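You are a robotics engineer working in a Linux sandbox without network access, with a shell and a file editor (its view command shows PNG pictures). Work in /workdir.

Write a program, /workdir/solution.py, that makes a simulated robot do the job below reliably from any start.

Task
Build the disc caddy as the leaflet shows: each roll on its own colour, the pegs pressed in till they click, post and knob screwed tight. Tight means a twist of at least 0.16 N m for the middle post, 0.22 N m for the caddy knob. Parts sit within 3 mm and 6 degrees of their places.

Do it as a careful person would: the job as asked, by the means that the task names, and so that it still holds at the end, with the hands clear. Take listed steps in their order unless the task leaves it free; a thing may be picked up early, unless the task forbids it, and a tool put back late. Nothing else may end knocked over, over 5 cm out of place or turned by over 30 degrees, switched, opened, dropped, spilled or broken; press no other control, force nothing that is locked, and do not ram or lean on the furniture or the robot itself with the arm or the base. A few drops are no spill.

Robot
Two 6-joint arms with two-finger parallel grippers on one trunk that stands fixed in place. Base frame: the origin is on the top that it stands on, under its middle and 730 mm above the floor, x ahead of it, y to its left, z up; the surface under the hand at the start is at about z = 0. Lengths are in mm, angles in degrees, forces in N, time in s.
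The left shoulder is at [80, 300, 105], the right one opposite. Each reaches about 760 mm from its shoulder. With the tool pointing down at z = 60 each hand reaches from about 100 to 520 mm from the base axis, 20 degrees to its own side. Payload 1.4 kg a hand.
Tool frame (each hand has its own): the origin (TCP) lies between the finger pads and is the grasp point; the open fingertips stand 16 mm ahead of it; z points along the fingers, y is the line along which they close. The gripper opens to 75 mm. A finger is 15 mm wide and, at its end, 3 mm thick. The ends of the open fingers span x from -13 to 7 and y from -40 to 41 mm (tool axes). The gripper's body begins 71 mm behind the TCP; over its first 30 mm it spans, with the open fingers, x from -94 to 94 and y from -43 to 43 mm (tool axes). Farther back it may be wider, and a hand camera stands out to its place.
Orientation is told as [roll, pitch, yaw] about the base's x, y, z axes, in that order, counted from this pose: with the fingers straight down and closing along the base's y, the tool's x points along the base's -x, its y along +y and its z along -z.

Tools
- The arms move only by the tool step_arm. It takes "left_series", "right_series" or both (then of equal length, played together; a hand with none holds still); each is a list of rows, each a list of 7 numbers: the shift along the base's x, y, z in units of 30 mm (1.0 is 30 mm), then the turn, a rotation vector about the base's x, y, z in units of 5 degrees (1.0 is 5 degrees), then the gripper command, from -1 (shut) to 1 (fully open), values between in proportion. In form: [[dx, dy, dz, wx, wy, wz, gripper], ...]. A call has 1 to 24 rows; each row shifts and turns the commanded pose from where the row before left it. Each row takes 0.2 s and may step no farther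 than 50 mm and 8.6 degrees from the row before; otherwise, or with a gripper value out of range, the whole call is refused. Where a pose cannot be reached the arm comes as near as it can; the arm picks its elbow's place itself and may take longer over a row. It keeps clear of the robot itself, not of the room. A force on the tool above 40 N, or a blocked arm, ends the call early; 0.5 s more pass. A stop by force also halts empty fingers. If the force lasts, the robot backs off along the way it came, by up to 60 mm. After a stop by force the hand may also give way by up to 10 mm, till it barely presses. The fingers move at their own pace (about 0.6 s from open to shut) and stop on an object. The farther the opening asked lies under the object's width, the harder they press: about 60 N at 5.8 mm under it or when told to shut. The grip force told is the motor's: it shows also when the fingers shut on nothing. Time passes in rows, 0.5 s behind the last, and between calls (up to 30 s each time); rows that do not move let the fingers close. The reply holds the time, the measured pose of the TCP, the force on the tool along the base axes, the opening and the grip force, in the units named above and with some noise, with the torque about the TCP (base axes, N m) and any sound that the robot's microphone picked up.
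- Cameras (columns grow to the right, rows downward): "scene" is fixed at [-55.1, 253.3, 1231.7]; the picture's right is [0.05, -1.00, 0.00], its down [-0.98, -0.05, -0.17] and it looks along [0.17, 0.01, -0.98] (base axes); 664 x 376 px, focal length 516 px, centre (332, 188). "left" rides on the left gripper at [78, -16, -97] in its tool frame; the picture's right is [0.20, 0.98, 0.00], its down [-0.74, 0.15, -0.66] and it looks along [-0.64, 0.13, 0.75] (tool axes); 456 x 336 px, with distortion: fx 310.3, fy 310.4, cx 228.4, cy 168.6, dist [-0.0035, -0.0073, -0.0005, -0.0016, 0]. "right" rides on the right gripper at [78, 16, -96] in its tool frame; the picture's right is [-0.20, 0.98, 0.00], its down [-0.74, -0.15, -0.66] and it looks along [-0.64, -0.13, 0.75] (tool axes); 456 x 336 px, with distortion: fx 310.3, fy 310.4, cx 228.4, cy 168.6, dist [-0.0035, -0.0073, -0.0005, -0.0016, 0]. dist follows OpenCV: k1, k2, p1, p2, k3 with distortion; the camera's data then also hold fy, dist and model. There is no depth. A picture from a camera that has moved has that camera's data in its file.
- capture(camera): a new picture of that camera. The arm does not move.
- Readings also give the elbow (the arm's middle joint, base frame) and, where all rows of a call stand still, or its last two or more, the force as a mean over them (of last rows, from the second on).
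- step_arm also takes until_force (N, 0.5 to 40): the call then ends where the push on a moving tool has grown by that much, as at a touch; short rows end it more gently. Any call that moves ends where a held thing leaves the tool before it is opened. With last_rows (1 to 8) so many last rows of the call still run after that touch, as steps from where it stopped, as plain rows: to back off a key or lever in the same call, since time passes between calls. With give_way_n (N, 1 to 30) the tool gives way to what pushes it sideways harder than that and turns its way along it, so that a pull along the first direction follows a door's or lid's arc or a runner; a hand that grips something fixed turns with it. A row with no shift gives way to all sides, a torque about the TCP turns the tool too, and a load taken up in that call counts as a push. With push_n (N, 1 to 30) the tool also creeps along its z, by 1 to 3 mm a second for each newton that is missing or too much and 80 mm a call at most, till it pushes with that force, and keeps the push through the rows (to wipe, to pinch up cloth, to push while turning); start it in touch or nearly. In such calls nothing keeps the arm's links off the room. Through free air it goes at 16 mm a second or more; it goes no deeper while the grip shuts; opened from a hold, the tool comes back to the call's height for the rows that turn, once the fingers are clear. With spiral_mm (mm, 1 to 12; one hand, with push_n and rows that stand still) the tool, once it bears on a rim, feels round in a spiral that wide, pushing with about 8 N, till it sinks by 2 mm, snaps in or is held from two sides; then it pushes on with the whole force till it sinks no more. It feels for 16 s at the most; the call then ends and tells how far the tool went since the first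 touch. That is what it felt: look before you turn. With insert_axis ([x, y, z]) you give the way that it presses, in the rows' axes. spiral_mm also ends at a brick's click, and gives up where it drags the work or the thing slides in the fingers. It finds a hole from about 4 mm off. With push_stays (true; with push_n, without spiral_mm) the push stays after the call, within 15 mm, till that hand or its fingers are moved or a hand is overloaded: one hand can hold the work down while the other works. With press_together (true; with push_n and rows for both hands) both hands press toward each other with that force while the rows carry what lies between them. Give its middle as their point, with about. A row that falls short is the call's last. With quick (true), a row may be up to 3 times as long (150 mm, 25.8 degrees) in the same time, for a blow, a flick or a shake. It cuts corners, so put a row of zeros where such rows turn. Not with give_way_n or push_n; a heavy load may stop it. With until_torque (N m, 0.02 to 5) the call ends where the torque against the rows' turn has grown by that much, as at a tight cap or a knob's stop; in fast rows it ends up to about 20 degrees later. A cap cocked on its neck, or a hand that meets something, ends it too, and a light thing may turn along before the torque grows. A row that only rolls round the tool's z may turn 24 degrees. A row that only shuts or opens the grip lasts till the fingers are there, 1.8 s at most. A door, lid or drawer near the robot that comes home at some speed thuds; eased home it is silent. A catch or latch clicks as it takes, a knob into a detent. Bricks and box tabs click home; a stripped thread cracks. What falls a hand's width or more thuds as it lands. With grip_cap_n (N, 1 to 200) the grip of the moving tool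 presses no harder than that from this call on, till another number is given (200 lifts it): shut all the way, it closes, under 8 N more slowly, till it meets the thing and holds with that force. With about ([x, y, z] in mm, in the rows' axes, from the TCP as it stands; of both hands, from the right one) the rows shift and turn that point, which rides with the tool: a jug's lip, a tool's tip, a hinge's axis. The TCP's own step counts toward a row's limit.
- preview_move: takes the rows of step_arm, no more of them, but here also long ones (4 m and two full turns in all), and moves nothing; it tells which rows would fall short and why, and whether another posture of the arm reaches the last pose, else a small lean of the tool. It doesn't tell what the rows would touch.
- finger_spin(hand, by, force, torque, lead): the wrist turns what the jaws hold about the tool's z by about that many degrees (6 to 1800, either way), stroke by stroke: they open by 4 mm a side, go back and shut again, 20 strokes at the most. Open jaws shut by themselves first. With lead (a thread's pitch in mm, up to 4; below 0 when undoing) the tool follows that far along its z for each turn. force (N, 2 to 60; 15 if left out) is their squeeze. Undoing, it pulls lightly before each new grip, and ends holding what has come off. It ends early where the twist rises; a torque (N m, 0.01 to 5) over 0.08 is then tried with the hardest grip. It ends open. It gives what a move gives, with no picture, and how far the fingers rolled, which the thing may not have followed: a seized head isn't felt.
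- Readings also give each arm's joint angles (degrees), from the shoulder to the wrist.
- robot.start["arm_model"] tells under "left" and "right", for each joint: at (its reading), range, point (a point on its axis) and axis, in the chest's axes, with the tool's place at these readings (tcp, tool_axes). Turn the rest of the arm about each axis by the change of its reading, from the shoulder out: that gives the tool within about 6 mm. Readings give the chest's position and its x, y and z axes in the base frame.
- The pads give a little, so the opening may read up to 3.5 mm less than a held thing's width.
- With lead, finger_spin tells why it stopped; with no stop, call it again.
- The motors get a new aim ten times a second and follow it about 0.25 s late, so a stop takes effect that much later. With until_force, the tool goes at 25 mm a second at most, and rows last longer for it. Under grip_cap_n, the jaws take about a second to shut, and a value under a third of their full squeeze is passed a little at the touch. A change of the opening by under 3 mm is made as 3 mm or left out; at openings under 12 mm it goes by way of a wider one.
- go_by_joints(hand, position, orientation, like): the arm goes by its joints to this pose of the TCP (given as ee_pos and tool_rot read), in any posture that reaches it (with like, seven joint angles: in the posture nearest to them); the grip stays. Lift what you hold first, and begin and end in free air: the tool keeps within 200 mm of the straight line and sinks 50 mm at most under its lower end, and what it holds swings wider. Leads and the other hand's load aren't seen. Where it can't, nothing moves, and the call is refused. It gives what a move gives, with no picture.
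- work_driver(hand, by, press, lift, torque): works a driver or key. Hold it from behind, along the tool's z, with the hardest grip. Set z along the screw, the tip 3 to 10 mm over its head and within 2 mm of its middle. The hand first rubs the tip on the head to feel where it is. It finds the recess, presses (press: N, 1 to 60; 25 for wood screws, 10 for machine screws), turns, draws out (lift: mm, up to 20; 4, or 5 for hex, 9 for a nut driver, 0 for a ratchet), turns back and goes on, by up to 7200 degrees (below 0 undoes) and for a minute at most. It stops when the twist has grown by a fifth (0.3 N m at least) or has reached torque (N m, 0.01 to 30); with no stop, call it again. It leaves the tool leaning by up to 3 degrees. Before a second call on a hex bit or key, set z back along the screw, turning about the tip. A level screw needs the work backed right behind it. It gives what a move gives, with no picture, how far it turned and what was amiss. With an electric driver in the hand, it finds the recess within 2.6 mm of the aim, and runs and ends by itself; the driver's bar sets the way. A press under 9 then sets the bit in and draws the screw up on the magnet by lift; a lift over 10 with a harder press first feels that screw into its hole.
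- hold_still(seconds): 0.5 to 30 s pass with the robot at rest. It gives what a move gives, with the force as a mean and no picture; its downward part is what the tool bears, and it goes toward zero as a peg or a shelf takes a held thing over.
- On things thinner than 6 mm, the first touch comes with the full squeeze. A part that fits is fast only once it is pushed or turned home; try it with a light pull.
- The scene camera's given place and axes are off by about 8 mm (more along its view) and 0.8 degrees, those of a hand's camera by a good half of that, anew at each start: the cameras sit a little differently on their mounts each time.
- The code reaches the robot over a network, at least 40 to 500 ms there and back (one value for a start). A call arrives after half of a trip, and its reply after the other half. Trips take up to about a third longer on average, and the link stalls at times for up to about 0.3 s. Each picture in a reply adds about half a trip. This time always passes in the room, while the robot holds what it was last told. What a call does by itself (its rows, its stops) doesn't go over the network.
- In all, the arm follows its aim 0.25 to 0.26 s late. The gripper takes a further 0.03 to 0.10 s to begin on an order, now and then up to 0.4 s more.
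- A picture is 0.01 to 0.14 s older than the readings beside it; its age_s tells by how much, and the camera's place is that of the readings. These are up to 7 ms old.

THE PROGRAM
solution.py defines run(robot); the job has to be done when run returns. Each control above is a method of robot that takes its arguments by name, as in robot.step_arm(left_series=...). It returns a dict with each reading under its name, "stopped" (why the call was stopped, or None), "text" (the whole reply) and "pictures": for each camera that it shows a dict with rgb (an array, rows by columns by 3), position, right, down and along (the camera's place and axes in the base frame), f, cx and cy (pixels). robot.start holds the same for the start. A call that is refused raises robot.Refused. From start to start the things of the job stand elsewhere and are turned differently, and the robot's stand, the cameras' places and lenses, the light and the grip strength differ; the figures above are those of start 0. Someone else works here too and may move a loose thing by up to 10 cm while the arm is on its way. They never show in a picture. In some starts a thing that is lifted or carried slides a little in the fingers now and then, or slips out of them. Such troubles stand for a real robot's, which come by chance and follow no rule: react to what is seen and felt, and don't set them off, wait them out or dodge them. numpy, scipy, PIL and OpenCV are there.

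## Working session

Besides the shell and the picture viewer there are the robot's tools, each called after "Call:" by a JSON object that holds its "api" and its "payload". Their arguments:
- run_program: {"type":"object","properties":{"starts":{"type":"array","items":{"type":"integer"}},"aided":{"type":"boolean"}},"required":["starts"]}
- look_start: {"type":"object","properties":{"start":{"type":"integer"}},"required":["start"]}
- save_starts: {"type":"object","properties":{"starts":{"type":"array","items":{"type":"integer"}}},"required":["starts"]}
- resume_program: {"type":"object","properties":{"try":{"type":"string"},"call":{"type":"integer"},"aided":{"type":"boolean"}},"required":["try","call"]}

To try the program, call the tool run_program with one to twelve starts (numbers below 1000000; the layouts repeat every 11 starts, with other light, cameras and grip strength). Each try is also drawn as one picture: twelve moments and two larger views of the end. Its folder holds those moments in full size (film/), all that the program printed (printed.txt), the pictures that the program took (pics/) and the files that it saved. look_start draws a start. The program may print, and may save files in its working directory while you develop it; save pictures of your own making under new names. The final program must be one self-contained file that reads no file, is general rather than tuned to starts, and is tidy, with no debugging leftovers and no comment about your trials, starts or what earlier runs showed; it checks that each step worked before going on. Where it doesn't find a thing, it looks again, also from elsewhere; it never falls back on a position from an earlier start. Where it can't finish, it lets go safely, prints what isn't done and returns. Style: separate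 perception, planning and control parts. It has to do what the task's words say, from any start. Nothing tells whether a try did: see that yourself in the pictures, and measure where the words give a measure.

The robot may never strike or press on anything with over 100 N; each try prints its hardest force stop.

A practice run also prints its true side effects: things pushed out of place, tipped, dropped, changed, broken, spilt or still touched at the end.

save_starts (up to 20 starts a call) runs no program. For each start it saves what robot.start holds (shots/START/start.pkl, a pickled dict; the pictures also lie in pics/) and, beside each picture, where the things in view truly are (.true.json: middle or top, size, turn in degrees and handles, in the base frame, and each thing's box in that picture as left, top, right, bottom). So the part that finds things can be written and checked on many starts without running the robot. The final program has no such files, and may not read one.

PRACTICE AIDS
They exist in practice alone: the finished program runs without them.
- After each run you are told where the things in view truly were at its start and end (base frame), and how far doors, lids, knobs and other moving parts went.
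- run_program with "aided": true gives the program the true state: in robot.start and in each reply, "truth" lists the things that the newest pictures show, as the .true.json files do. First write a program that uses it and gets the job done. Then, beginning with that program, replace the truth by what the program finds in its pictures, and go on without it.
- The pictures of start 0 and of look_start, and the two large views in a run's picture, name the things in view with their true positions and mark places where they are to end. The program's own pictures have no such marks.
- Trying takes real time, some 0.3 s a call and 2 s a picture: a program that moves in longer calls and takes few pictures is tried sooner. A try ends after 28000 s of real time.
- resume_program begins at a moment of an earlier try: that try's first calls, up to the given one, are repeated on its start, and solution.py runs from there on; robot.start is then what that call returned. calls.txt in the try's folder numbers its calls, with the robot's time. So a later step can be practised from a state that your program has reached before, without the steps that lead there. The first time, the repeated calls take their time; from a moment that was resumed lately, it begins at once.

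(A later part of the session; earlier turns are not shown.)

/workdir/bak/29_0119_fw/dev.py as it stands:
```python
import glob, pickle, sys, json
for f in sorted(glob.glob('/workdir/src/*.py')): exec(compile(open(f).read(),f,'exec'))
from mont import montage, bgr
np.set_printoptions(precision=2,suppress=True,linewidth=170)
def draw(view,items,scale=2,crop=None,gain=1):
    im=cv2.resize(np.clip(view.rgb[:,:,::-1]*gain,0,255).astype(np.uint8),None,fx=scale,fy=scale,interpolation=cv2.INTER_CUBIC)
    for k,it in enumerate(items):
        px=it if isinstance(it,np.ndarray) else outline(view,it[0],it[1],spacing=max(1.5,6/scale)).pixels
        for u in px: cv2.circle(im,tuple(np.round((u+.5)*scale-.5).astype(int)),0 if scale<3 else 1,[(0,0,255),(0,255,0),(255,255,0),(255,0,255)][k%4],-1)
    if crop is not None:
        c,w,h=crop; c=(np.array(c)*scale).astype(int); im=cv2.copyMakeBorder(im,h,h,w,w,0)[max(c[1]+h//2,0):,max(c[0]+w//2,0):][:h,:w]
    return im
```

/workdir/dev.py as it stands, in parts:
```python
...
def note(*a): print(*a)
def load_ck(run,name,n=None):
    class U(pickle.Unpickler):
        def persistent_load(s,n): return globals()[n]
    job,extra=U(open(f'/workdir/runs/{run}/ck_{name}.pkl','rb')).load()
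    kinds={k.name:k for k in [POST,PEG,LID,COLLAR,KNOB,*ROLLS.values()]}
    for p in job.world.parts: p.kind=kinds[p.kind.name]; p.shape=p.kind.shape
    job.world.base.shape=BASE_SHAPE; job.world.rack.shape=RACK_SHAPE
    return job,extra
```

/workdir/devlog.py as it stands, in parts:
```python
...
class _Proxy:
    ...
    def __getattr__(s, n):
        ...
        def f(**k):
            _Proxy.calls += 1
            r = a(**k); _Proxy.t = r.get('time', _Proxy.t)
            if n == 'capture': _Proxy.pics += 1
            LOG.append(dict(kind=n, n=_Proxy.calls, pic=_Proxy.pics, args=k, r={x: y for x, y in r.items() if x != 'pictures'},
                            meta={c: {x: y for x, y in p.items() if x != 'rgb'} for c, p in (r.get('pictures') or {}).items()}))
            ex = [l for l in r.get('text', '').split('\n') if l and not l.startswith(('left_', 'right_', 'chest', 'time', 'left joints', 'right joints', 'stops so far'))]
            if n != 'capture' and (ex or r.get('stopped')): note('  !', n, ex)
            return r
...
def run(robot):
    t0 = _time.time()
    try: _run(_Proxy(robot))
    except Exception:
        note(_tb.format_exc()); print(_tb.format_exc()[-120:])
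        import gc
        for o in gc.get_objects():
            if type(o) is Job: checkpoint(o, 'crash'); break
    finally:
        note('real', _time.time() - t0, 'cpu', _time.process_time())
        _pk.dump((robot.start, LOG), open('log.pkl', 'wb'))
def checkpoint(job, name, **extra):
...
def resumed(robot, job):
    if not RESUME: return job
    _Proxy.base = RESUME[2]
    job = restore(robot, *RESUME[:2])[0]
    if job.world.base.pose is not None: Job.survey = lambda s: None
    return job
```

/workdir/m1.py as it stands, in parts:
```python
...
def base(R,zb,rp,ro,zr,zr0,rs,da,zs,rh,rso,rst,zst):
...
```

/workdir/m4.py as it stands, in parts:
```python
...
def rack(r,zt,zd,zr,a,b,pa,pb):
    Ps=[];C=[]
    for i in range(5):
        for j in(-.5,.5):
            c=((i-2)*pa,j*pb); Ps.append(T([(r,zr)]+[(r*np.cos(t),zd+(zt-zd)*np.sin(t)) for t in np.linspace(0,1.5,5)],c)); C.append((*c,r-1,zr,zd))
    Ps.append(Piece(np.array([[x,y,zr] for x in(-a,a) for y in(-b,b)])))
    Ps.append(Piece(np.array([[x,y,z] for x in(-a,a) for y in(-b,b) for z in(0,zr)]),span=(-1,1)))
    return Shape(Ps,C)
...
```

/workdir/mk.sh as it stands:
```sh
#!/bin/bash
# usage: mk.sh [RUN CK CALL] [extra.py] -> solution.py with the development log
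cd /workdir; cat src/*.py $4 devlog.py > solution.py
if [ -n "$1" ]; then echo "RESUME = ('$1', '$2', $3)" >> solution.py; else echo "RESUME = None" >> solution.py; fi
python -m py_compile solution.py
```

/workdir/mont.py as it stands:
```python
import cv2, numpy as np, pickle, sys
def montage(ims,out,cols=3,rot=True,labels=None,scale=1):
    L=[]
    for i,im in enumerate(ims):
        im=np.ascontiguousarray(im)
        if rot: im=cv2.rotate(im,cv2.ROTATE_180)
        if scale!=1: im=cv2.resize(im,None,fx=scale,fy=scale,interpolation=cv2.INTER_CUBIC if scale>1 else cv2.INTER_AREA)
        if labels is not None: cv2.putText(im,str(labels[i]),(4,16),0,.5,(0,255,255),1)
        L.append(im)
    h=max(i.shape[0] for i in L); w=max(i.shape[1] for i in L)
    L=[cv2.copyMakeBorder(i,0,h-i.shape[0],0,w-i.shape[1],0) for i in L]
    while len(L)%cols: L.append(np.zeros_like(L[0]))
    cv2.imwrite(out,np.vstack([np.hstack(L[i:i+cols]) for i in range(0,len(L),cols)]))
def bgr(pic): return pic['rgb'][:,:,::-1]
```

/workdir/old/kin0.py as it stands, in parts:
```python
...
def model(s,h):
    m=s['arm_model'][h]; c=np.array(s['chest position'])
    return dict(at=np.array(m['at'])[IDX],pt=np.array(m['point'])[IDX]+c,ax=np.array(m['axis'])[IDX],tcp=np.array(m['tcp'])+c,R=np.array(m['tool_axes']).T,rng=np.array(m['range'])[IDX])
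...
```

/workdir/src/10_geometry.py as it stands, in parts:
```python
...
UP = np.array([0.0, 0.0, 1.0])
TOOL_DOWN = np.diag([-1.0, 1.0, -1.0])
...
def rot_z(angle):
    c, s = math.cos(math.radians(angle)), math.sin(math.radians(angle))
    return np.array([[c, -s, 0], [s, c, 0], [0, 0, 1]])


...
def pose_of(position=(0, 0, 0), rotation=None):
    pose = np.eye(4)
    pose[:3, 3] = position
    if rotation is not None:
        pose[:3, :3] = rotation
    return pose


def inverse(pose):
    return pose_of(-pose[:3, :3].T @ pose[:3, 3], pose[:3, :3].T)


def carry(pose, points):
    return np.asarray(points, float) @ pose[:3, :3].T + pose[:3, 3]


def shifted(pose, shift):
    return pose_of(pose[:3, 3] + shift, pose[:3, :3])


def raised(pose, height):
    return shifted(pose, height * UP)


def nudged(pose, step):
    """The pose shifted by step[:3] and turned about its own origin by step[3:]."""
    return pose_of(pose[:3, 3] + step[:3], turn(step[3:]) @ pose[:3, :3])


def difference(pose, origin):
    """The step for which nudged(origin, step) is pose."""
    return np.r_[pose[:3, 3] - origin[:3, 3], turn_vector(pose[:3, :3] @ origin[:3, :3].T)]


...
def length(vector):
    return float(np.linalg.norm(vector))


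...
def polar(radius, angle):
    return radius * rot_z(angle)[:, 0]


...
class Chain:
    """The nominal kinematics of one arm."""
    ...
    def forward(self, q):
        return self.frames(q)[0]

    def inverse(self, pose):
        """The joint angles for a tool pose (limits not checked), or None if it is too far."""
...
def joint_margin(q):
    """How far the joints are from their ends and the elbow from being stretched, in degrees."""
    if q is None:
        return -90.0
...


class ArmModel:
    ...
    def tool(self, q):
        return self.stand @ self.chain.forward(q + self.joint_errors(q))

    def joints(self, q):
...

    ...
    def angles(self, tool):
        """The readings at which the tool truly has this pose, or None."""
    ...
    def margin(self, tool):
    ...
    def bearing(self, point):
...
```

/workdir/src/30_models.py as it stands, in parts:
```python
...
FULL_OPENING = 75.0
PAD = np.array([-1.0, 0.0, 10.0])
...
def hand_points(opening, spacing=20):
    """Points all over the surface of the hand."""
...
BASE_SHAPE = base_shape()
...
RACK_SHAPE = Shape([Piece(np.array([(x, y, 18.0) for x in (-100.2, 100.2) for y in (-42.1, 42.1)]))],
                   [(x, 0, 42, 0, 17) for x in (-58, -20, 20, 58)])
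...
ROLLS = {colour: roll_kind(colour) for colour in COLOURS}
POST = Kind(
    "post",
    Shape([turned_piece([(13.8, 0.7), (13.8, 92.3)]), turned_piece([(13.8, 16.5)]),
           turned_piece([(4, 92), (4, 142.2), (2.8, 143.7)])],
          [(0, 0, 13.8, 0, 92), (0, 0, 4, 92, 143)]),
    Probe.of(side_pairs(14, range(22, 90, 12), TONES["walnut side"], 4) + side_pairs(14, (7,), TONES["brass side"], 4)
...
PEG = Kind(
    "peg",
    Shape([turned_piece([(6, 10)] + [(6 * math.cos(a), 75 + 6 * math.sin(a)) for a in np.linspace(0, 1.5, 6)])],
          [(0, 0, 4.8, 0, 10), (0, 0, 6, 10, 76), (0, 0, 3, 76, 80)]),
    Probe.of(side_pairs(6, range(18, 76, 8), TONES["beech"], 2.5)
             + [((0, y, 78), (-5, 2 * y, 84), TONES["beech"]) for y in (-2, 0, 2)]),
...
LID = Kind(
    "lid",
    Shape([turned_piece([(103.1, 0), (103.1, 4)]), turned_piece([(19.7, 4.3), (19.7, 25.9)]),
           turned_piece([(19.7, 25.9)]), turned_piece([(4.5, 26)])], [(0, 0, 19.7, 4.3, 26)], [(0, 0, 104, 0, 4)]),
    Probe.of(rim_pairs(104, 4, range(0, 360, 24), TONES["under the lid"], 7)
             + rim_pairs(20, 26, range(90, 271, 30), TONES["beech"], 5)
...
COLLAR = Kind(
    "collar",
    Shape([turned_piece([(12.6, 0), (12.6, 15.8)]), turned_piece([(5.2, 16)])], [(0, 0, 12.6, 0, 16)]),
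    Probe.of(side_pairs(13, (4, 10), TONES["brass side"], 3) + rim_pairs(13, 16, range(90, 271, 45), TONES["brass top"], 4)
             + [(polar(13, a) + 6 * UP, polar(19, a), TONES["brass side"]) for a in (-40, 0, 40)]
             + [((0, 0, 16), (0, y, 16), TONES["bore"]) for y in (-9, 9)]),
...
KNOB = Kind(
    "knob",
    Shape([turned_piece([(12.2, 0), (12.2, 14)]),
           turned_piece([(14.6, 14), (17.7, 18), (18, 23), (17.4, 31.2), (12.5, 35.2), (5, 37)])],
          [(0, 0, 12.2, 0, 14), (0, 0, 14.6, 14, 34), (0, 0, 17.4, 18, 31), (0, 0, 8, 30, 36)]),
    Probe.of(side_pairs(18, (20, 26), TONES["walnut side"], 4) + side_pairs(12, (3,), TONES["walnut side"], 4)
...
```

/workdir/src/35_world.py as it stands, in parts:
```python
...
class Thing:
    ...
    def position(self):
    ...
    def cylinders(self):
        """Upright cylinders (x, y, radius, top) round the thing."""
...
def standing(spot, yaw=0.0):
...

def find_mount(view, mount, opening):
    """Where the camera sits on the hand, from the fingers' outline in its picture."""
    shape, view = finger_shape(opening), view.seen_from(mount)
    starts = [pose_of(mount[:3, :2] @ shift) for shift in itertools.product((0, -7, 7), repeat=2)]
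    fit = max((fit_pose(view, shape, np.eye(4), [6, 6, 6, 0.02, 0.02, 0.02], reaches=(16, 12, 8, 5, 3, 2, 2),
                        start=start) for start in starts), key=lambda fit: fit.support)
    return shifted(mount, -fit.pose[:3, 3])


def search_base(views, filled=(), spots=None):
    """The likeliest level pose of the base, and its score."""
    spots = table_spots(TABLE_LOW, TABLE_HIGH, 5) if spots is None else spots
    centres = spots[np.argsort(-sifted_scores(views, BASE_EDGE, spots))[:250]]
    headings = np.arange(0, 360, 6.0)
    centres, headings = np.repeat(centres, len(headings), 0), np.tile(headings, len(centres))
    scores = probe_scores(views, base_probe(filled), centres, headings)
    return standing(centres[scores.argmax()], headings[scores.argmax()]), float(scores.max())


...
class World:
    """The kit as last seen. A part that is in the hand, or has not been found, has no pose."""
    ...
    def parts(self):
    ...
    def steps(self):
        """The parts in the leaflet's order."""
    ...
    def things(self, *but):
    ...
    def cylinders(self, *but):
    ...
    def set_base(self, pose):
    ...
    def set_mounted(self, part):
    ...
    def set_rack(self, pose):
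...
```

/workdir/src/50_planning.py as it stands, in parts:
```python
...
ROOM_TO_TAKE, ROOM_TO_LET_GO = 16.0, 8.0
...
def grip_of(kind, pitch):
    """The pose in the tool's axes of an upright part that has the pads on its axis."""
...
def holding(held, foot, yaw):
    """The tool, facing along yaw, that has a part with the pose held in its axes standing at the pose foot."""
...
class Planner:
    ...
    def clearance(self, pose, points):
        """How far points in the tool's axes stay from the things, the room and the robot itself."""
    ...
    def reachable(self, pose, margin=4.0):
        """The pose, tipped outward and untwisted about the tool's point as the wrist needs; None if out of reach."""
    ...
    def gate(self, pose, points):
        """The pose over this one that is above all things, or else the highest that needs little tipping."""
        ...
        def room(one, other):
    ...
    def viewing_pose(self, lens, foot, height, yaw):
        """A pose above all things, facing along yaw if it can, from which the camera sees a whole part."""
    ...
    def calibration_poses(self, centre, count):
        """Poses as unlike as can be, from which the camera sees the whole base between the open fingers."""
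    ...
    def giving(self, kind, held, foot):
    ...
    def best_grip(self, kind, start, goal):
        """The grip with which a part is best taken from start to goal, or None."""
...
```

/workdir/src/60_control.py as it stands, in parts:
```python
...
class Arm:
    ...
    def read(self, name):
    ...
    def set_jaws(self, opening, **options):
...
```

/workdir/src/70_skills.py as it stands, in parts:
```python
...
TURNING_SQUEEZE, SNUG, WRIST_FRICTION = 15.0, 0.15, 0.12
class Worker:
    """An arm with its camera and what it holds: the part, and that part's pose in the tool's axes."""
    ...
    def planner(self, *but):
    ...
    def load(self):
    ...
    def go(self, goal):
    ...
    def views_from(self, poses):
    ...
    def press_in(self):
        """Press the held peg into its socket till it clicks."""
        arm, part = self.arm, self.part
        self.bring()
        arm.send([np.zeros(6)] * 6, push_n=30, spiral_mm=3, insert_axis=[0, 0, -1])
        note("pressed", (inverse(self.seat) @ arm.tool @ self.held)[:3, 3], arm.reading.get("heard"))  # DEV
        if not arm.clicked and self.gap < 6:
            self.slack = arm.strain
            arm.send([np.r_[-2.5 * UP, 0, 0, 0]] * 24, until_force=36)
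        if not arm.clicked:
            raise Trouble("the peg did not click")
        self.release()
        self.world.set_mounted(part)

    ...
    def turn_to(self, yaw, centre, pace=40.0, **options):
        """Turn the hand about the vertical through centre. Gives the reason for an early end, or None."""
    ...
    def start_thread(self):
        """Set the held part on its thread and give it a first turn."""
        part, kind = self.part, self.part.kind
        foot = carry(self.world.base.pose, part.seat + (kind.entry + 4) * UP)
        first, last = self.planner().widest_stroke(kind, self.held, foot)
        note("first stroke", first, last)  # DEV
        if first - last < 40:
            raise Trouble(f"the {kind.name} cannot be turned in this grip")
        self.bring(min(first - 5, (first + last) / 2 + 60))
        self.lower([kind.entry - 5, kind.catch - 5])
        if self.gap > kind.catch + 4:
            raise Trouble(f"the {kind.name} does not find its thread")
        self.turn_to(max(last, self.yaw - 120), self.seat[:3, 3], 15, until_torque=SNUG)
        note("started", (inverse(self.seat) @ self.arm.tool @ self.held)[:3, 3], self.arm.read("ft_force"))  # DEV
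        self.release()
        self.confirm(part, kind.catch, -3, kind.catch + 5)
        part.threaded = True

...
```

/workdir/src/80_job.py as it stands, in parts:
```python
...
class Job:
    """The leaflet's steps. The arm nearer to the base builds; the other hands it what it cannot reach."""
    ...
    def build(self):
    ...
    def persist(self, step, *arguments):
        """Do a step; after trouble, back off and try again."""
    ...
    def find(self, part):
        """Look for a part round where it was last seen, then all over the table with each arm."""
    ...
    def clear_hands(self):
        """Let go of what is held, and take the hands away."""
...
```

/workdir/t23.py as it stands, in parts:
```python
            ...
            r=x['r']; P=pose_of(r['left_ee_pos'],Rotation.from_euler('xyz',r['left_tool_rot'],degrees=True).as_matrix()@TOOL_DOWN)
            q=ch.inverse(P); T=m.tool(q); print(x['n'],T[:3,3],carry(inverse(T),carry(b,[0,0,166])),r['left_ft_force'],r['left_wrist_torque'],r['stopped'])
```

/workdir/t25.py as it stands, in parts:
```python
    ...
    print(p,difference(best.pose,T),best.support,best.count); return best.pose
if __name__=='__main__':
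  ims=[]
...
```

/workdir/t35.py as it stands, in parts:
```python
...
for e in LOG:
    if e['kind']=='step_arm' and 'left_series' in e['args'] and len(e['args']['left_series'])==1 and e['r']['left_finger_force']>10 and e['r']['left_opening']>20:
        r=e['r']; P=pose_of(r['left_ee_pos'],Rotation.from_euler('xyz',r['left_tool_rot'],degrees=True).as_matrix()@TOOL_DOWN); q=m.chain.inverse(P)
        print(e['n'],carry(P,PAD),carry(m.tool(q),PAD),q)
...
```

View /workdir/tmp/b.png

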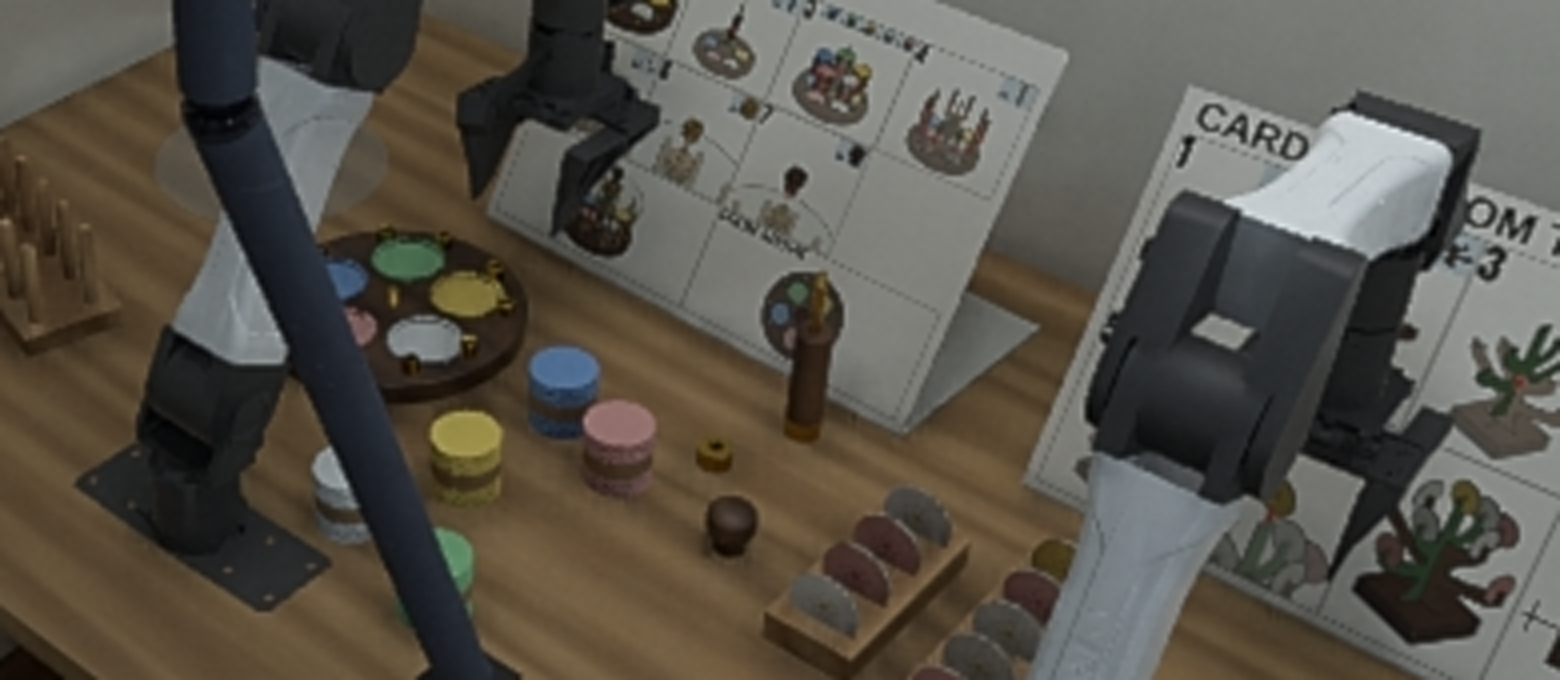

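```bash
cd /workdir && sed -i 's/^ROBOT_CYLINDERS = .*/ROBOT_CYLINDERS = [(0, 0, 45, 900), (0, 0, 62, 70), (60, 300, 40, 140), (60, -300, 40, 140)]/' src/30_models.py && cat > t37.py <<'EOF'
exec(open('/workdir/dev.py').read())
def load_ck(run,name):
    class U(pickle.Unpickler):
        def persistent_load(s,n): return globals()[n]
    job,extra=U(open(f'/workdir/runs/{run}/ck_{name}.pkl','rb')).load()
    kinds={k.name:k for k in [POST,PEG,LID,COLLAR,KNOB,*ROLLS.values()]}
    for p in job.world.parts: p.kind=kinds[p.kind.name]; p.shape=p.kind.shape
    job.world.base.shape=BASE_SHAPE; job.world.rack.shape=RACK_SHAPE
    return job
job=load_ck('028_start2','3'); w=job.world; part=w.rolls['white']; pl=job.builder.planner(part); kind=part.kind
seat=carry(w.base.pose,part.seat)
for foot in (part.position,pl.model.foot*[1,1,0]+polar(85,-50),pl.model.foot*[1,1,0]+polar(115,-50)):
  print('r',length((foot-pl.model.foot)[:2]))
  for pitch in (-40,-32,-24,-16,-8,0,8,16,24,32,40):
    g=grip_of(kind,pitch); out=[]
    for tw in range(-130,131,10):
        yaw=pl.model.bearing(foot)+tw; pose=holding(g,pose_of(foot),yaw); m=pl.model.margin(pose); c=pl.clearance(pose,hand_points(66,5))
        if m>2.5 and c>0: out.append(f'{tw}:{c:.0f}')
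    print(pitch,'give',round(pl.giving(kind,g,seat)[0]),' '.join(out))
EOF
python t37.py
```

```text
r 96.50129532809392
-40 give 36 
-32 give 36 
-24 give 36 60:5 70:3
-16 give 36 -60:5 -50:1 50:1 60:5
-8 give 36 -50:2 50:2
0 give 36 
8 give 35 
16 give 29 
24 give -1 
32 give 36 
40 give 36 
r 85.00000000000001
-40 give 36 
-32 give 36 70:0
-24 give 36 
-16 give 36 
-8 give 36 
0 give 36 
8 give 35 
16 give 29 
24 give -1 
32 give 36 
40 give 36 
r 115.00000000000001
-40 give 36 -100:4 -50:2 20:0 30:5
-32 give 36 -100:2 -90:1 -50:2 20:1
-24 give 36 -100:1 -90:5 -50:3 40:1 50:2
-16 give 36 -90:3 -80:6 -70:5 -60:5 -50:3 40:0 50:7 60:3 70:1
-8 give 36 -90:1 -80:2 -70:4 -60:5 -50:3 -40:0 40:1 50:12 60:8 70:4 80:2
0 give 36 -70:1 -60:5 -50:3 -40:1 40:1 50:14 60:6 70:1
8 give 35 -50:4 50:7
16 give 29 
24 give -1 
32 give 36 
40 give 36 
```

```bash
cd /workdir && cat > x3.py <<'EOF'
def run(robot):
    job=resumed(robot,None); B=job.builder; arm=B.arm; w=job.world; part=w.rolls['white']; kind=part.kind
    B.go(B.planner().gate(arm.tool,hand_points(75))); arm.set_jaws(66)
    pl=B.planner(part); foot=part.position; first=True; res=[]
    for pitch in (-40,-30,-20,-10,0,10,20):
        g=grip_of(kind,pitch)
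        for tw in range(-100,101,20):
            pose=holding(g,pose_of(foot),pl.model.bearing(foot)+tw)
            if pl.model.margin(pose)<1: continue
            via=pl.reachable(shifted(pose,polar(90,pl.model.bearing(foot))+20*UP))
            if via is None: continue
            P=[arm.read_pose]+[arm.chain.forward(arm.model.angles(p)) for p in (via,pose)]
            rows=[[*(difference(b,a)/[30,30,30,5,5,5]).tolist(),arm.jaw] for a,b in zip(P,P[1:])]
            r=robot.preview_move(left_series=rows)
            pts=carry(pose,hand_points(66,5)); q=pl.model.angles(pose); s,e=pl.model.joints(q)[1:3]
            al=np.clip((pts-s)@(e-s)/264**2,0,1)[:,None]; own=np.linalg.norm(pts-s-al*(e-s),axis=1).min()
            res.append((pitch,tw,round(own),q,r.get('text')))
    _pk.dump(res,open('res.pkl','wb'))
EOF
./mk.sh 028_start2 3 251 x3.py
```

```text
(no output)
```

Call:
{"api": "resume_program", "payload": {"try": "028_start2", "call": 251}}

```text
start 2: the program ran to its end; ended at 461 s after 80 calls; force stops 0; side effects: none; picture: runs/029_start2/film.png
truly, at the start (base frame, mm): caddy base middle [322.0, 357.0, 18.0], turned -95.0 degrees; disc roll middle [296.0, 115.0, 24.0], turned 97.0 degrees; disc roll middle [134.0, 224.0, 24.0], turned 99.0 degrees; disc roll middle [214.0, 187.0, 24.0], turned 93.0 degrees; disc roll middle [107.0, 121.0, 24.0], turned 54.0 degrees; disc roll middle [320.0, 184.0, 24.0], turned 91.0 degrees; caddy lid middle [427.0, 602.0, 13.0], turned 86.0 degrees; brass collar middle [354.0, 70.0, 8.0], turned 82.0 degrees; guide peg middle [164.0, 708.0, 48.0], turned 75.0 degrees; guide peg middle [154.0, 670.0, 48.0], turned 75.0 degrees; guide peg middle [144.0, 631.0, 48.0], turned 75.0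 degrees; guide peg middle [133.0, 593.0, 48.0], turned 75.0 degrees; guide peg middle [123.0, 554.0, 48.0], turned 75.0 degrees; guide peg middle [211.0, 696.0, 48.0], turned 75.0 degrees; guide peg middle [200.0, 657.0, 48.0], turned 75.0 degrees; guide peg middle [190.0, 619.0, 48.0], turned 75.0 degrees
truly, at the end (base frame, mm): caddy base middle [322.0, 357.0, 18.0], turned -95.0 degrees; disc roll middle [265.0, 361.0, 46.0], turned -89.0 degrees; disc roll middle [134.0, 224.0, 24.0], turned 99.0 degrees; disc roll middle [214.0, 187.0, 24.0], turned 93.0 degrees; disc roll middle [372.0, 386.0, 46.0], turned 97.0 degrees; disc roll middle [310.0, 414.0, 46.0], turned -104.0 degrees; caddy lid middle [427.0, 602.0, 13.0], turned 86.0 degrees; brass collar middle [354.0, 70.0, 8.0], turned 82.0 degrees; guide peg middle [164.0, 708.0, 48.0], turned 75.0 degrees; guide peg middle [154.0, 670.0, 48.0], turned 75.0 degrees; guide peg middle [144.0, 631.0, 48.0], turned 75.0 degrees; guide peg middle [133.0, 593.0, 48.0], turned 75.0 degrees; guide peg middle [123.0, 554.0, 48.0], turned 75.0 degrees; guide peg middle [169.0, 541.0, 48.0], turned 75.0 degrees; middle post middle [322.0, 357.0, 94.0], turned -152.0 degrees; caddy knob middle [287.0, 11.0, 19.0], turned 87.0 degrees
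```

```bash
cd /workdir && python - <<'EOF'
import pickle,numpy as np,re
res=pickle.load(open('runs/029_start2/res.pkl','rb'))
print(res[0][4][:900]); print('....')
from collections import defaultdict
D=defaultdict(list)
for p,tw,own,q,t in res:
    D[p].append(f"{tw}:{own}:"+('ok' if 'short' not in t and 'itself' not in t else 'X'))
for p in D: print(p,' '.join(D[p]))
print({re.sub(r'[-\d.]+','#',t)[:230] for *_,t in res}.__len__())
for t in list({re.sub(r'[-\d.]+','#',t)[:260]:t for *_,t in res}.values())[:5]: print('>',t[:400])
EOF
```

```text
left hand would fall short: row 1, 2 (row 1: joint 6 at its end (1 is at the shoulder); short by 268.0 mm and 71.0 degrees; no clear posture reaches the last pose from here)
....
-40 -100:26:X -80:45:X -60:39:X -40:30:X -20:34:X 0:39:X 20:34:ok 40:30:ok 60:39:ok 80:45:ok 100:26:X
-30 -100:24:X -80:37:X -60:44:X -40:26:X -20:26:X 0:30:X 20:26:ok 40:26:ok 60:44:ok 80:37:ok 100:24:X
-20 -100:22:X -80:29:X -60:47:X -40:27:X -20:15:X 0:19:X 20:15:ok 40:27:ok 60:47:ok 80:29:X 100:22:X
-10 -100:19:X -80:23:X -60:38:X -40:28:X -20:2:X 0:7:X 20:2:ok 40:28:ok 60:38:ok 80:23:X 100:19:X
0 -100:17:X -80:20:X -60:28:X -40:29:X -20:1:X 0:2:X 20:1:X 40:29:ok 60:28:X 80:20:X 100:17:X
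10 -100:17:X -80:17:X -60:19:X -40:31:X -20:1:X 0:3:X 20:1:X 40:31:ok 60:19:X 80:17:X 100:17:X
20 -100:19:X -80:17:X -60:11:X -40:27:X -20:7:X 0:3:X 20:7:X 40:27:X 60:11:X 80:17:X 100:19:X
6
> left hand would fall short: row 1, 2 (row 1: joint 6 at its end (1 is at the shoulder); short by 267.0 mm and 168.0 degrees; no clear posture reaches the last pose from here)
> left hand would fall short: row 1, 2 (row 1: joint 6 at its end (1 is at the shoulder); short by 277.0 mm and 162.0 degrees; another posture of the arm reaches the last pose)
> every row is in reach
> left hand would fall short: row 2 (row 2: the arm would meet the robot's body; short by 25.0 mm and 0.0 degrees; no clear posture reaches the last pose from here; it does with the tool turned by [18.0, 23.0, 7.0] degrees about the base axes)
> left hand would fall short: row 1, 2 (row 1: joint 6 at its end (1 is at the shoulder); short by 262.0 mm and 74.0 degrees; no clear posture reaches the last pose from here; it does with the tool turned by [13.0, 6.0, -5.0] degrees about the base axes)
```

```bash
cd /workdir && python - <<'EOF'
s=open('dev.py').read()
s=s.replace("    return job,extra","    return job if not extra else (job,extra)")
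open('dev.py','w').write(s)
EOF
cat > t38.py <<'EOF'
exec(open('/workdir/dev.py').read())
res=pickle.load(open('runs/029_start2/res.pkl','rb')); job=load_ck('028_start2','3'); m=job.builder.arm.model
for p,tw,own,q,t in res:
    if tw<0: continue
    out=[]
    for T in (m.tool(q),m.chain.forward(q)):
        pts=carry(T,hand_points(66,5)); r=np.hypot(pts[:,0]-60,pts[:,1]-300)
        out.append([int(r[pts[:,2]<h].min()) for h in (70,100,120,140,160)])
    k=t.find('(row'); print(p,tw,own,*out,t[k:k+62] if k>0 else 'ok')
EOF
python t38.py
```

```text
-40 0 39 [92, 92, 92, 92, 92] [103, 103, 103, 103, 95] (row 1: joint 6 at its end (1 is at the shoulder); short by 27
-40 20 34 [81, 81, 81, 81, 81] [93, 93, 93, 93, 90] ok
-40 40 30 [69, 69, 69, 69, 69] [81, 81, 81, 81, 78] ok
-40 60 39 [61, 61, 61, 61, 61] [72, 72, 72, 72, 69] ok
-40 80 45 [58, 58, 58, 58, 58] [67, 67, 67, 67, 64] ok
-40 100 26 [47, 40, 40, 40, 40] [51, 48, 48, 48, 48] (row 2: the arm would meet the robot's body; short by 17.0 mm 
-30 0 30 [93, 93, 93, 93, 85] [105, 105, 105, 105, 71] (row 1: joint 6 at its end (1 is at the shoulder); short by 27
-30 20 26 [81, 81, 81, 81, 79] [95, 95, 95, 95, 66] ok
-30 40 26 [69, 69, 69, 69, 69] [84, 84, 84, 84, 56] ok
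-30 60 44 [61, 61, 61, 61, 61] [75, 75, 75, 75, 55] ok
-30 80 37 [56, 54, 54, 54, 54] [67, 66, 66, 66, 63] ok
-30 100 24 [47, 37, 37, 37, 37] [54, 47, 47, 47, 47] (row 2: the arm would meet the robot's body; short by 21.0 mm 
-20 0 19 [93, 93, 93, 93, 51] [107, 107, 107, 107, 41] (row 1: joint 6 at its end (1 is at the shoulder); short by 27
-20 20 15 [81, 81, 81, 81, 45] [98, 98, 98, 98, 36] ok
-20 40 27 [69, 69, 69, 69, 41] [86, 86, 86, 86, 35] ok
-20 60 47 [61, 61, 61, 61, 51] [77, 77, 77, 77, 52] ok
-20 80 29 [55, 47, 47, 47, 47] [66, 60, 60, 60, 60] (row 2: the arm would meet the robot's body; short by 9.0 mm a
-20 100 22 [48, 37, 36, 36, 36] [58, 45, 45, 45, 45] (row 2: the arm would meet the robot's body; short by 21.0 mm 
-10 0 7 [94, 94, 94, 94, 12] [110, 110, 110, 110, 23] (row 1: joint 6 at its end (1 is at the shoulder); short by 27
-10 20 2 [82, 82, 82, 82, 6] [100, 100, 100, 100, 17] ok
-10 40 28 [70, 70, 70, 70, 30] [89, 89, 89, 89, 29] ok
-10 60 38 [60, 57, 57, 57, 51] [76, 71, 71, 71, 54] ok
-10 80 23 [53, 42, 41, 41, 41] [66, 55, 55, 55, 55] (row 2: the arm would meet the robot's body; short by 15.0 mm 
-10 100 19 [49, 37, 36, 36, 36] [62, 48, 46, 46, 46] (row 2: the arm would meet the robot's body; short by 21.0 mm 
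0 0 2 [95, 95, 88, 2, 2] [109, 108, 102, 6, 4] (row 1: joint 6 at its end (1 is at the shoulder); short by 27
0 20 1 [83, 82, 82, 2, 2] [100, 98, 96, 0, 0] (row 2: the arm would meet the robot's body; short by 4.0 mm a
0 40 29 [68, 66, 66, 30, 30] [85, 80, 80, 32, 31] ok
0 60 28 [57, 47, 47, 47, 47] [72, 62, 61, 57, 57] (row 2: the arm would meet the robot's body; short by 7.0 mm a
0 80 20 [52, 38, 37, 37, 37] [65, 51, 50, 50, 50] (row 2: the arm would meet the robot's body; short by 19.0 mm 
0 100 17 [51, 37, 36, 36, 36] [67, 50, 48, 48, 48] (row 2: the arm would meet the robot's body; short by 20.0 mm 
10 0 3 [90, 86, 12, 3, 2] [105, 98, 2, 2, 2] (row 1: joint 6 at its end (1 is at the shoulder); short by 27
10 20 1 [77, 72, 18, 1, 1] [95, 87, 1, 1, 0] (row 2: the arm would meet the robot's body; short by 16.0 mm 
10 40 31 [63, 55, 46, 31, 31] [79, 69, 35, 34, 33] ok
10 60 19 [52, 39, 36, 36, 36] [68, 53, 50, 50, 50] (row 2: the arm would meet the robot's body; short by 16.0 mm 
10 80 17 [50, 37, 36, 36, 36] [65, 50, 48, 48, 48] (row 2: the arm would meet the robot's body; short by 21.0 mm 
10 100 17 [51, 38, 36, 36, 36] [67, 53, 49, 49, 49] (row 2: the arm would meet the robot's body; short by 19.0 mm 
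20 0 3 [85, 24, 3, 2, 2] [101, 10, 1, 1, 1] (row 1: joint 6 at its end (1 is at the shoulder); short by 26
20 20 7 [71, 30, 7, 7, 7] [90, 16, 3, 2, 2] (row 2: the arm would meet the robot's body; short by 40.0 mm 
20 40 27 [57, 43, 38, 35, 34] [73, 51, 39, 39, 39] (row 2: the arm would meet the robot's body; short by 12.0 mm 
20 60 11 [47, 30, 28, 28, 28] [64, 44, 41, 41, 41] (row 2: the arm would meet the robot's body; short by 25.0 mm 
20 80 17 [48, 37, 36, 36, 36] [63, 50, 49, 49, 49] (row 2: the arm would meet the robot's body; short by 22.0 mm 
20 100 19 [53, 41, 36, 36, 36] [67, 54, 49, 48, 48] (row 2: the arm would meet the robot's body; short by 22.0 mm 
```

```bash
cd /workdir && cat > ed.py <<'EOF'
def edit(p,*pairs):
    p='/workdir/src/'+p if not p.startswith('/') else p
    import glob; p=glob.glob(p+'*')[0]
    s=open(p).read()
    for a,b in pairs:
        assert s.count(a)==1,(p,a,s.count(a))
        s=s.replace(a,b)
    open(p,'w').write(s)
EOF
python - <<'EOF'
from ed import edit
edit('30',('(60, 300, 40, 140), (60, -300, 40, 140)','(60, 300, 52, 105), (60, -300, 52, 105)'),
 ('(8, 0, 16, 24, 32, -8, 40)','(8, 0, 16, 24, 32, -8, 40, -16, -24)'))
edit('70',
('''        arm.set_jaws(kind.grip_width + ROOM_TO_TAKE, grip_cap_n=kind.squeeze)
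        self.go(planner.viewing_pose(arm.lens, part.position, kind.height, yaw))
''','''        self.go(planner.viewing_pose(arm.lens, part.position, kind.height, yaw))
        arm.set_jaws(kind.grip_width + ROOM_TO_TAKE, grip_cap_n=kind.squeeze)
'''),
('''    def park(self):''','''    def rise(self):
        self.go(self.planner().gate(self.arm.tool, np.vstack([hand_points(FULL_OPENING), self.load])))

    def park(self):'''),
('''        self.go(self.planner().gate(arm.tool, np.vstack([hand_points(FULL_OPENING), self.load])))

    # ---- Bringing''','''        self.rise()

    # ---- Bringing'''),
('''        if self.part is None:
            self.arm.set_jaws(0)
        return''','''        self.rise()
        if self.part is None:
            self.arm.set_jaws(0)
        return'''),
('''        arm.set_jaws(FULL_OPENING)
        views =''','''        self.rise()
        arm.set_jaws(FULL_OPENING)
        views ='''),
('''            if snug:
                stopped = self.turn_to(max(last, first - 75), centre, 4, until_torque=kind.tight + 0.14)
                tight = stopped or arm.read("wrist_torque")[2] > kind.tight + WRIST_FRICTION + 0.05
            else:
                stopped, tight = self.turn_to(last, centre, until_torque=SNUG), False
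''','''            tight = snug and self.tighten(kind, centre, first, last)
            stopped = not snug and self.turn_to(last, centre, until_torque=SNUG)
'''),
('''    def screw_tight(self, part):''','''    def tighten(self, kind, centre, first, last):
        """Turn on in small steps, reading the twist at rest. Gives whether it has passed the tight one for sure."""
        twists = []
        for yaw in np.arange(first - 5, max(last, first - 75), -5):
            self.turn_to(yaw, centre, 6, rest=2)
            twists.append(self.arm.read("wrist_torque")[2] - WRIST_FRICTION)
            if twists[-1] > kind.tight + 0.08:
                break
        note("twists", np.array(twists) + WRIST_FRICTION)  # DEV
        return max(twists) > kind.tight + 0.03

    def screw_tight(self, part):'''),
('''            if tight and gap < 4:
                return self.world.set_mounted(part)
''','''            if tight and gap < 4:
                return self.world.set_mounted(part)
'''))
edit('50',
('''    def gate(self, pose, points):
        """The pose over this one that is above all things, or else the highest that needs little tipping."""
''','''    def gate(self, pose, points):
        """The pose over this one that is above all things, or else the highest that needs little tipping."""
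'''))
edit('60',
('''        for leg in filter(None, legs):
''','''        for leg in filter(None, legs):
            if leg[-1] is not None and abs(leg[-1] - self.angles).max() < 0.7:
                continue
'''))
edit('80',
('''        for part in self.world.steps:
            if not part.mounted:
                note("=====", part.kind.name)  # DEV
                self.persist(self.mount, part)
                checkpoint(self, str(self.world.steps.index(part)))  # DEV
''','''        for step in self.world.steps:
            while parts := [part for part in step if not part.mounted]:
                part = self.choose(parts)
                note("=====", part.kind.name)  # DEV
                self.persist(self.mount, part)
                checkpoint(self, str(sum(part.mounted for part in self.world.parts)))  # DEV

    def choose(self, parts):
        """Of the parts of one step, one that can be taken straight to its seat. Any peg may go into any socket."""
        for place, part in itertools.product(parts, parts):
            if part.kind is place.kind and part.pose is not None and len(parts) > 1:
                seat = carry(self.world.base.pose, place.seat)
                if self.builder.planner(part).best_grip(part.kind, part.position, seat) is not None:
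                    part.seat, place.seat = place.seat, part.seat
                    return part
        return parts[0]
'''),
('for part in job.world.steps if not','for step in job.world.steps for part in step if not'))
edit('35',('''        """The parts in the leaflet's order."""
        return [self.post, *self.rolls.values(), *self.pegs, self.lid, self.collar, self.knob]''','''        """The parts of each step, in the leaflet's order."""
        return [[self.post], list(self.rolls.values()), self.pegs, [self.lid], [self.collar], [self.knob]]'''))
EOF
cat > fake.py <<'EOF'
"""Kinematic stand-in for the robot: true poses instead of pictures; checks reach and clearances along all paths."""
exec(open('/workdir/dev.py').read())
import time
LAY={}
def layout(s):
    T={}
    for f in glob.glob(f'/workdir/shots/{s}/pics/*.true.json'):
        for t in json.load(open(f))['things']: T[(t['name'],*np.round(t['centre'][:2]).tolist())]=t
    g=lambda n:[np.array(t['centre'][:2]) for k,t in T.items() if k[0]==n]
    yaw=[t['yaw'] for k,t in T.items() if k[0]=='caddy base'][0]
    P=np.array(g('guide peg')); ry=[t['yaw'] for k,t in T.items() if k[0]=='guide peg'][0]
    loc=np.c_[P,np.zeros(len(P))]@rot_z(ry); c=rot_z(ry)@[loc[:,0].max()-80,(loc[:,1].max()+loc[:,1].min())/2,0]
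    col=g('brass collar')[0]; rolls=g('disc roll')
    PK={0:((350,84),(227,68)),1:((372,-87),(248,-73)),2:((429,42),(287,11)),8:((316,-195),(261,-208)),9:((400,-290),(230,-280))}
    post,knob=PK.get(s,((col[0]+30,min(col[1],min(r[1] for r in rolls))-70),(270,min(col[1],min(r[1] for r in rolls))-75)))
    return dict(base=standing(g('caddy base')[0],yaw+180),rack=standing(c,ry),rolls=rolls,lid=g('caddy lid')[0],collar=col,post=post,knob=knob)
class Fake:
    class Refused(Exception): pass
    def __init__(s,start):
        s.start=pickle.load(open(f'/workdir/shots/{start}/start.pkl','rb')); s.r={k:v for k,v in s.start.items() if k!='pictures'}; s.t=0; s.job=None; s.worst={}; s.tag=''; s.calls=0; s.turns=0
    def capture(s,camera): s.t+=.5; return s.start
    def step_arm(s,**k):
        side='left' if 'left_series' in k else 'right'; r=dict(s.r); ch=Chain(side); s.calls+=1
        P=pose_of(r[side+'_ee_pos'],Rotation.from_euler('xyz',r[side+'_tool_rot'],degrees=True).as_matrix()@TOOL_DOWN); r['stopped']=r['heard']=None
        w=[x for x in (s.job.builder,s.job.helper) if x.arm.side==side][0]; rows=k[side+'_series']; op=(rows[-1][6]+1)*37.5
        if op==0 and r[side+'_opening']>1: op=r[side+'_opening'] if w.part else s.width(w)
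        for row in rows:
            st=np.array(row[:6])*[30,30,30,5,5,5]
            assert length(st[:3])<50 and length(st[3:])<8.6,st
            P=nudged(P,st); q=ch.inverse(P); m=joint_margin(q); s.low('joint',m)
            if s.job.world.base.pose is not None and st.any():
                near=[p for p in s.job.world.parts if p.pose is not None and not (p.mounted and length(carry(P,PAD)-p.position-p.kind.grip_height*UP)>40) and length((carry(P,PAD)-p.position)[:2])<45]
                pl=w.planner(*near); s.low('hand',pl.clearance(P,hand_points(round(op),7)))
                if w.part is not None and length((carry(P,w.held[:3,3])-w.seat[:3,3])[:2])>15 and carry(P,w.held[:3,3])[2]>25: s.low('load',pl.clearance(P,w.load))
        if 'spiral_mm' in k: P=raised(P,-w.gap); r['heard']='snap'
        if 'until_torque' in k and w.part is None:
            s.turns+=1
            if s.turns%3==0: r['stopped']='torque'
        r[side+'_wrist_torque']=[0,0,.5]; r[side+'_opening']=op
        r[side+'_ee_pos']=P[:3,3].tolist(); r[side+'_tool_rot']=Rotation.from_matrix(P[:3,:3]@TOOL_DOWN).as_euler('xyz',degrees=True).tolist()
        s.t+=len(rows)*.2+.9; s.r=r; return r
    def width(s,w):
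        pad=carry(w.arm.tool,PAD)
        for p in s.job.world.parts:
            if p.pose is not None and length(pad-p.position-p.kind.grip_height*UP)<12: return p.kind.grip_width-1
        return 0
    def low(s,what,v):
        if v<s.worst.get(what,(99,))[0]: s.worst[what]=(round(v,1),s.tag,s.calls)
def patch(L,robot,verbose):
    g=globals()
    def nt(*a):
        if a[0]=='=====': robot.tag=a[1]
        if verbose and a[0] in verbose: print('   ',*a)
    g['note']=nt; g['checkpoint']=lambda *a,**k:None
    g['find_mount']=lambda v,m,o:m
    g['search_base']=lambda *a:(L['base'],1)
    def calibrate(self,centre):
        self.rise(); self.arm.set_jaws(75); v=self.views_from(self.planner().calibration_poses(centre,8)); assert len(v)==8
        if self.world.base.pose is None: self.world.set_base(L['base'])
        self.arm.calibrated=True; return v
    Worker.calibrate=calibrate
    def take_in(w,views):
        if w.rack.pose is None:
            w.set_rack(L['rack'])
            for p,x in zip([*w.rolls.values(),w.post,w.lid,w.collar,w.knob],[*L['rolls'],L['post'],L['lid'],L['collar'],L['knob']]): p.pose=standing(x)
            w.room.leaflet_foot[:]=np.where(abs(w.room.ys-L['base'][1,3]+40)<200,max(L['base'][0,3]+125,420),520); w.footprints=[t.position[:2] for t in w.things()]
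            w.room.leaflet_foot[w.room.ys>L['base'][1,3]+160]=2000
            for x,y,r,_ in w.cylinders(): k=abs(w.room.ys-y)<r+20; w.room.leaflet_foot[k]=np.maximum(w.room.leaflet_foot[k],x+r+15)
    World.take_in=take_in
    World.locate=lambda w,v,p,r=0:p.pose
    World.locate_rack=lambda w,v:True
    World.locate_base=lambda w,v,load=None:w.base.pose
    World.locate_held=lambda w,v,t,p,h:h
    def seated(w,v,p,gap): p.pose=w.base.pose@pose_of(p.seat); return p.pose,np.zeros(6)
    World.locate_seated=seated
def simulate(s,verbose=(),change=None):
    robot=Fake(s); L=layout(s%11)
    if change: change(L)
    patch(L,robot,verbose); t0=time.time(); job=robot.job=Job(robot)
    try: job.build()
    except Trouble as e: print('   gave up',robot.tag,e)
    job.clear_hands(); print(s,'t',round(robot.t),'calls',robot.calls,'cpu',round(time.time()-t0),robot.worst,flush=True); return job
if __name__=='__main__':
    for s in sys.argv[1].split(','): simulate(int(s),sys.argv[2:])
EOF
(python fake.py 0,1,2,3,4,5 > tmp/f1.txt 2>&1 & python fake.py 6,7,8,9,10 > tmp/f2.txt 2>&1; wait); cat tmp/f1.txt tmp/f2.txt | uniq -c | cut -c1-220
```

```text
Still running in the background as job /tmp/bash_jobs.1000/2073efff71ca (pid 5431).
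```

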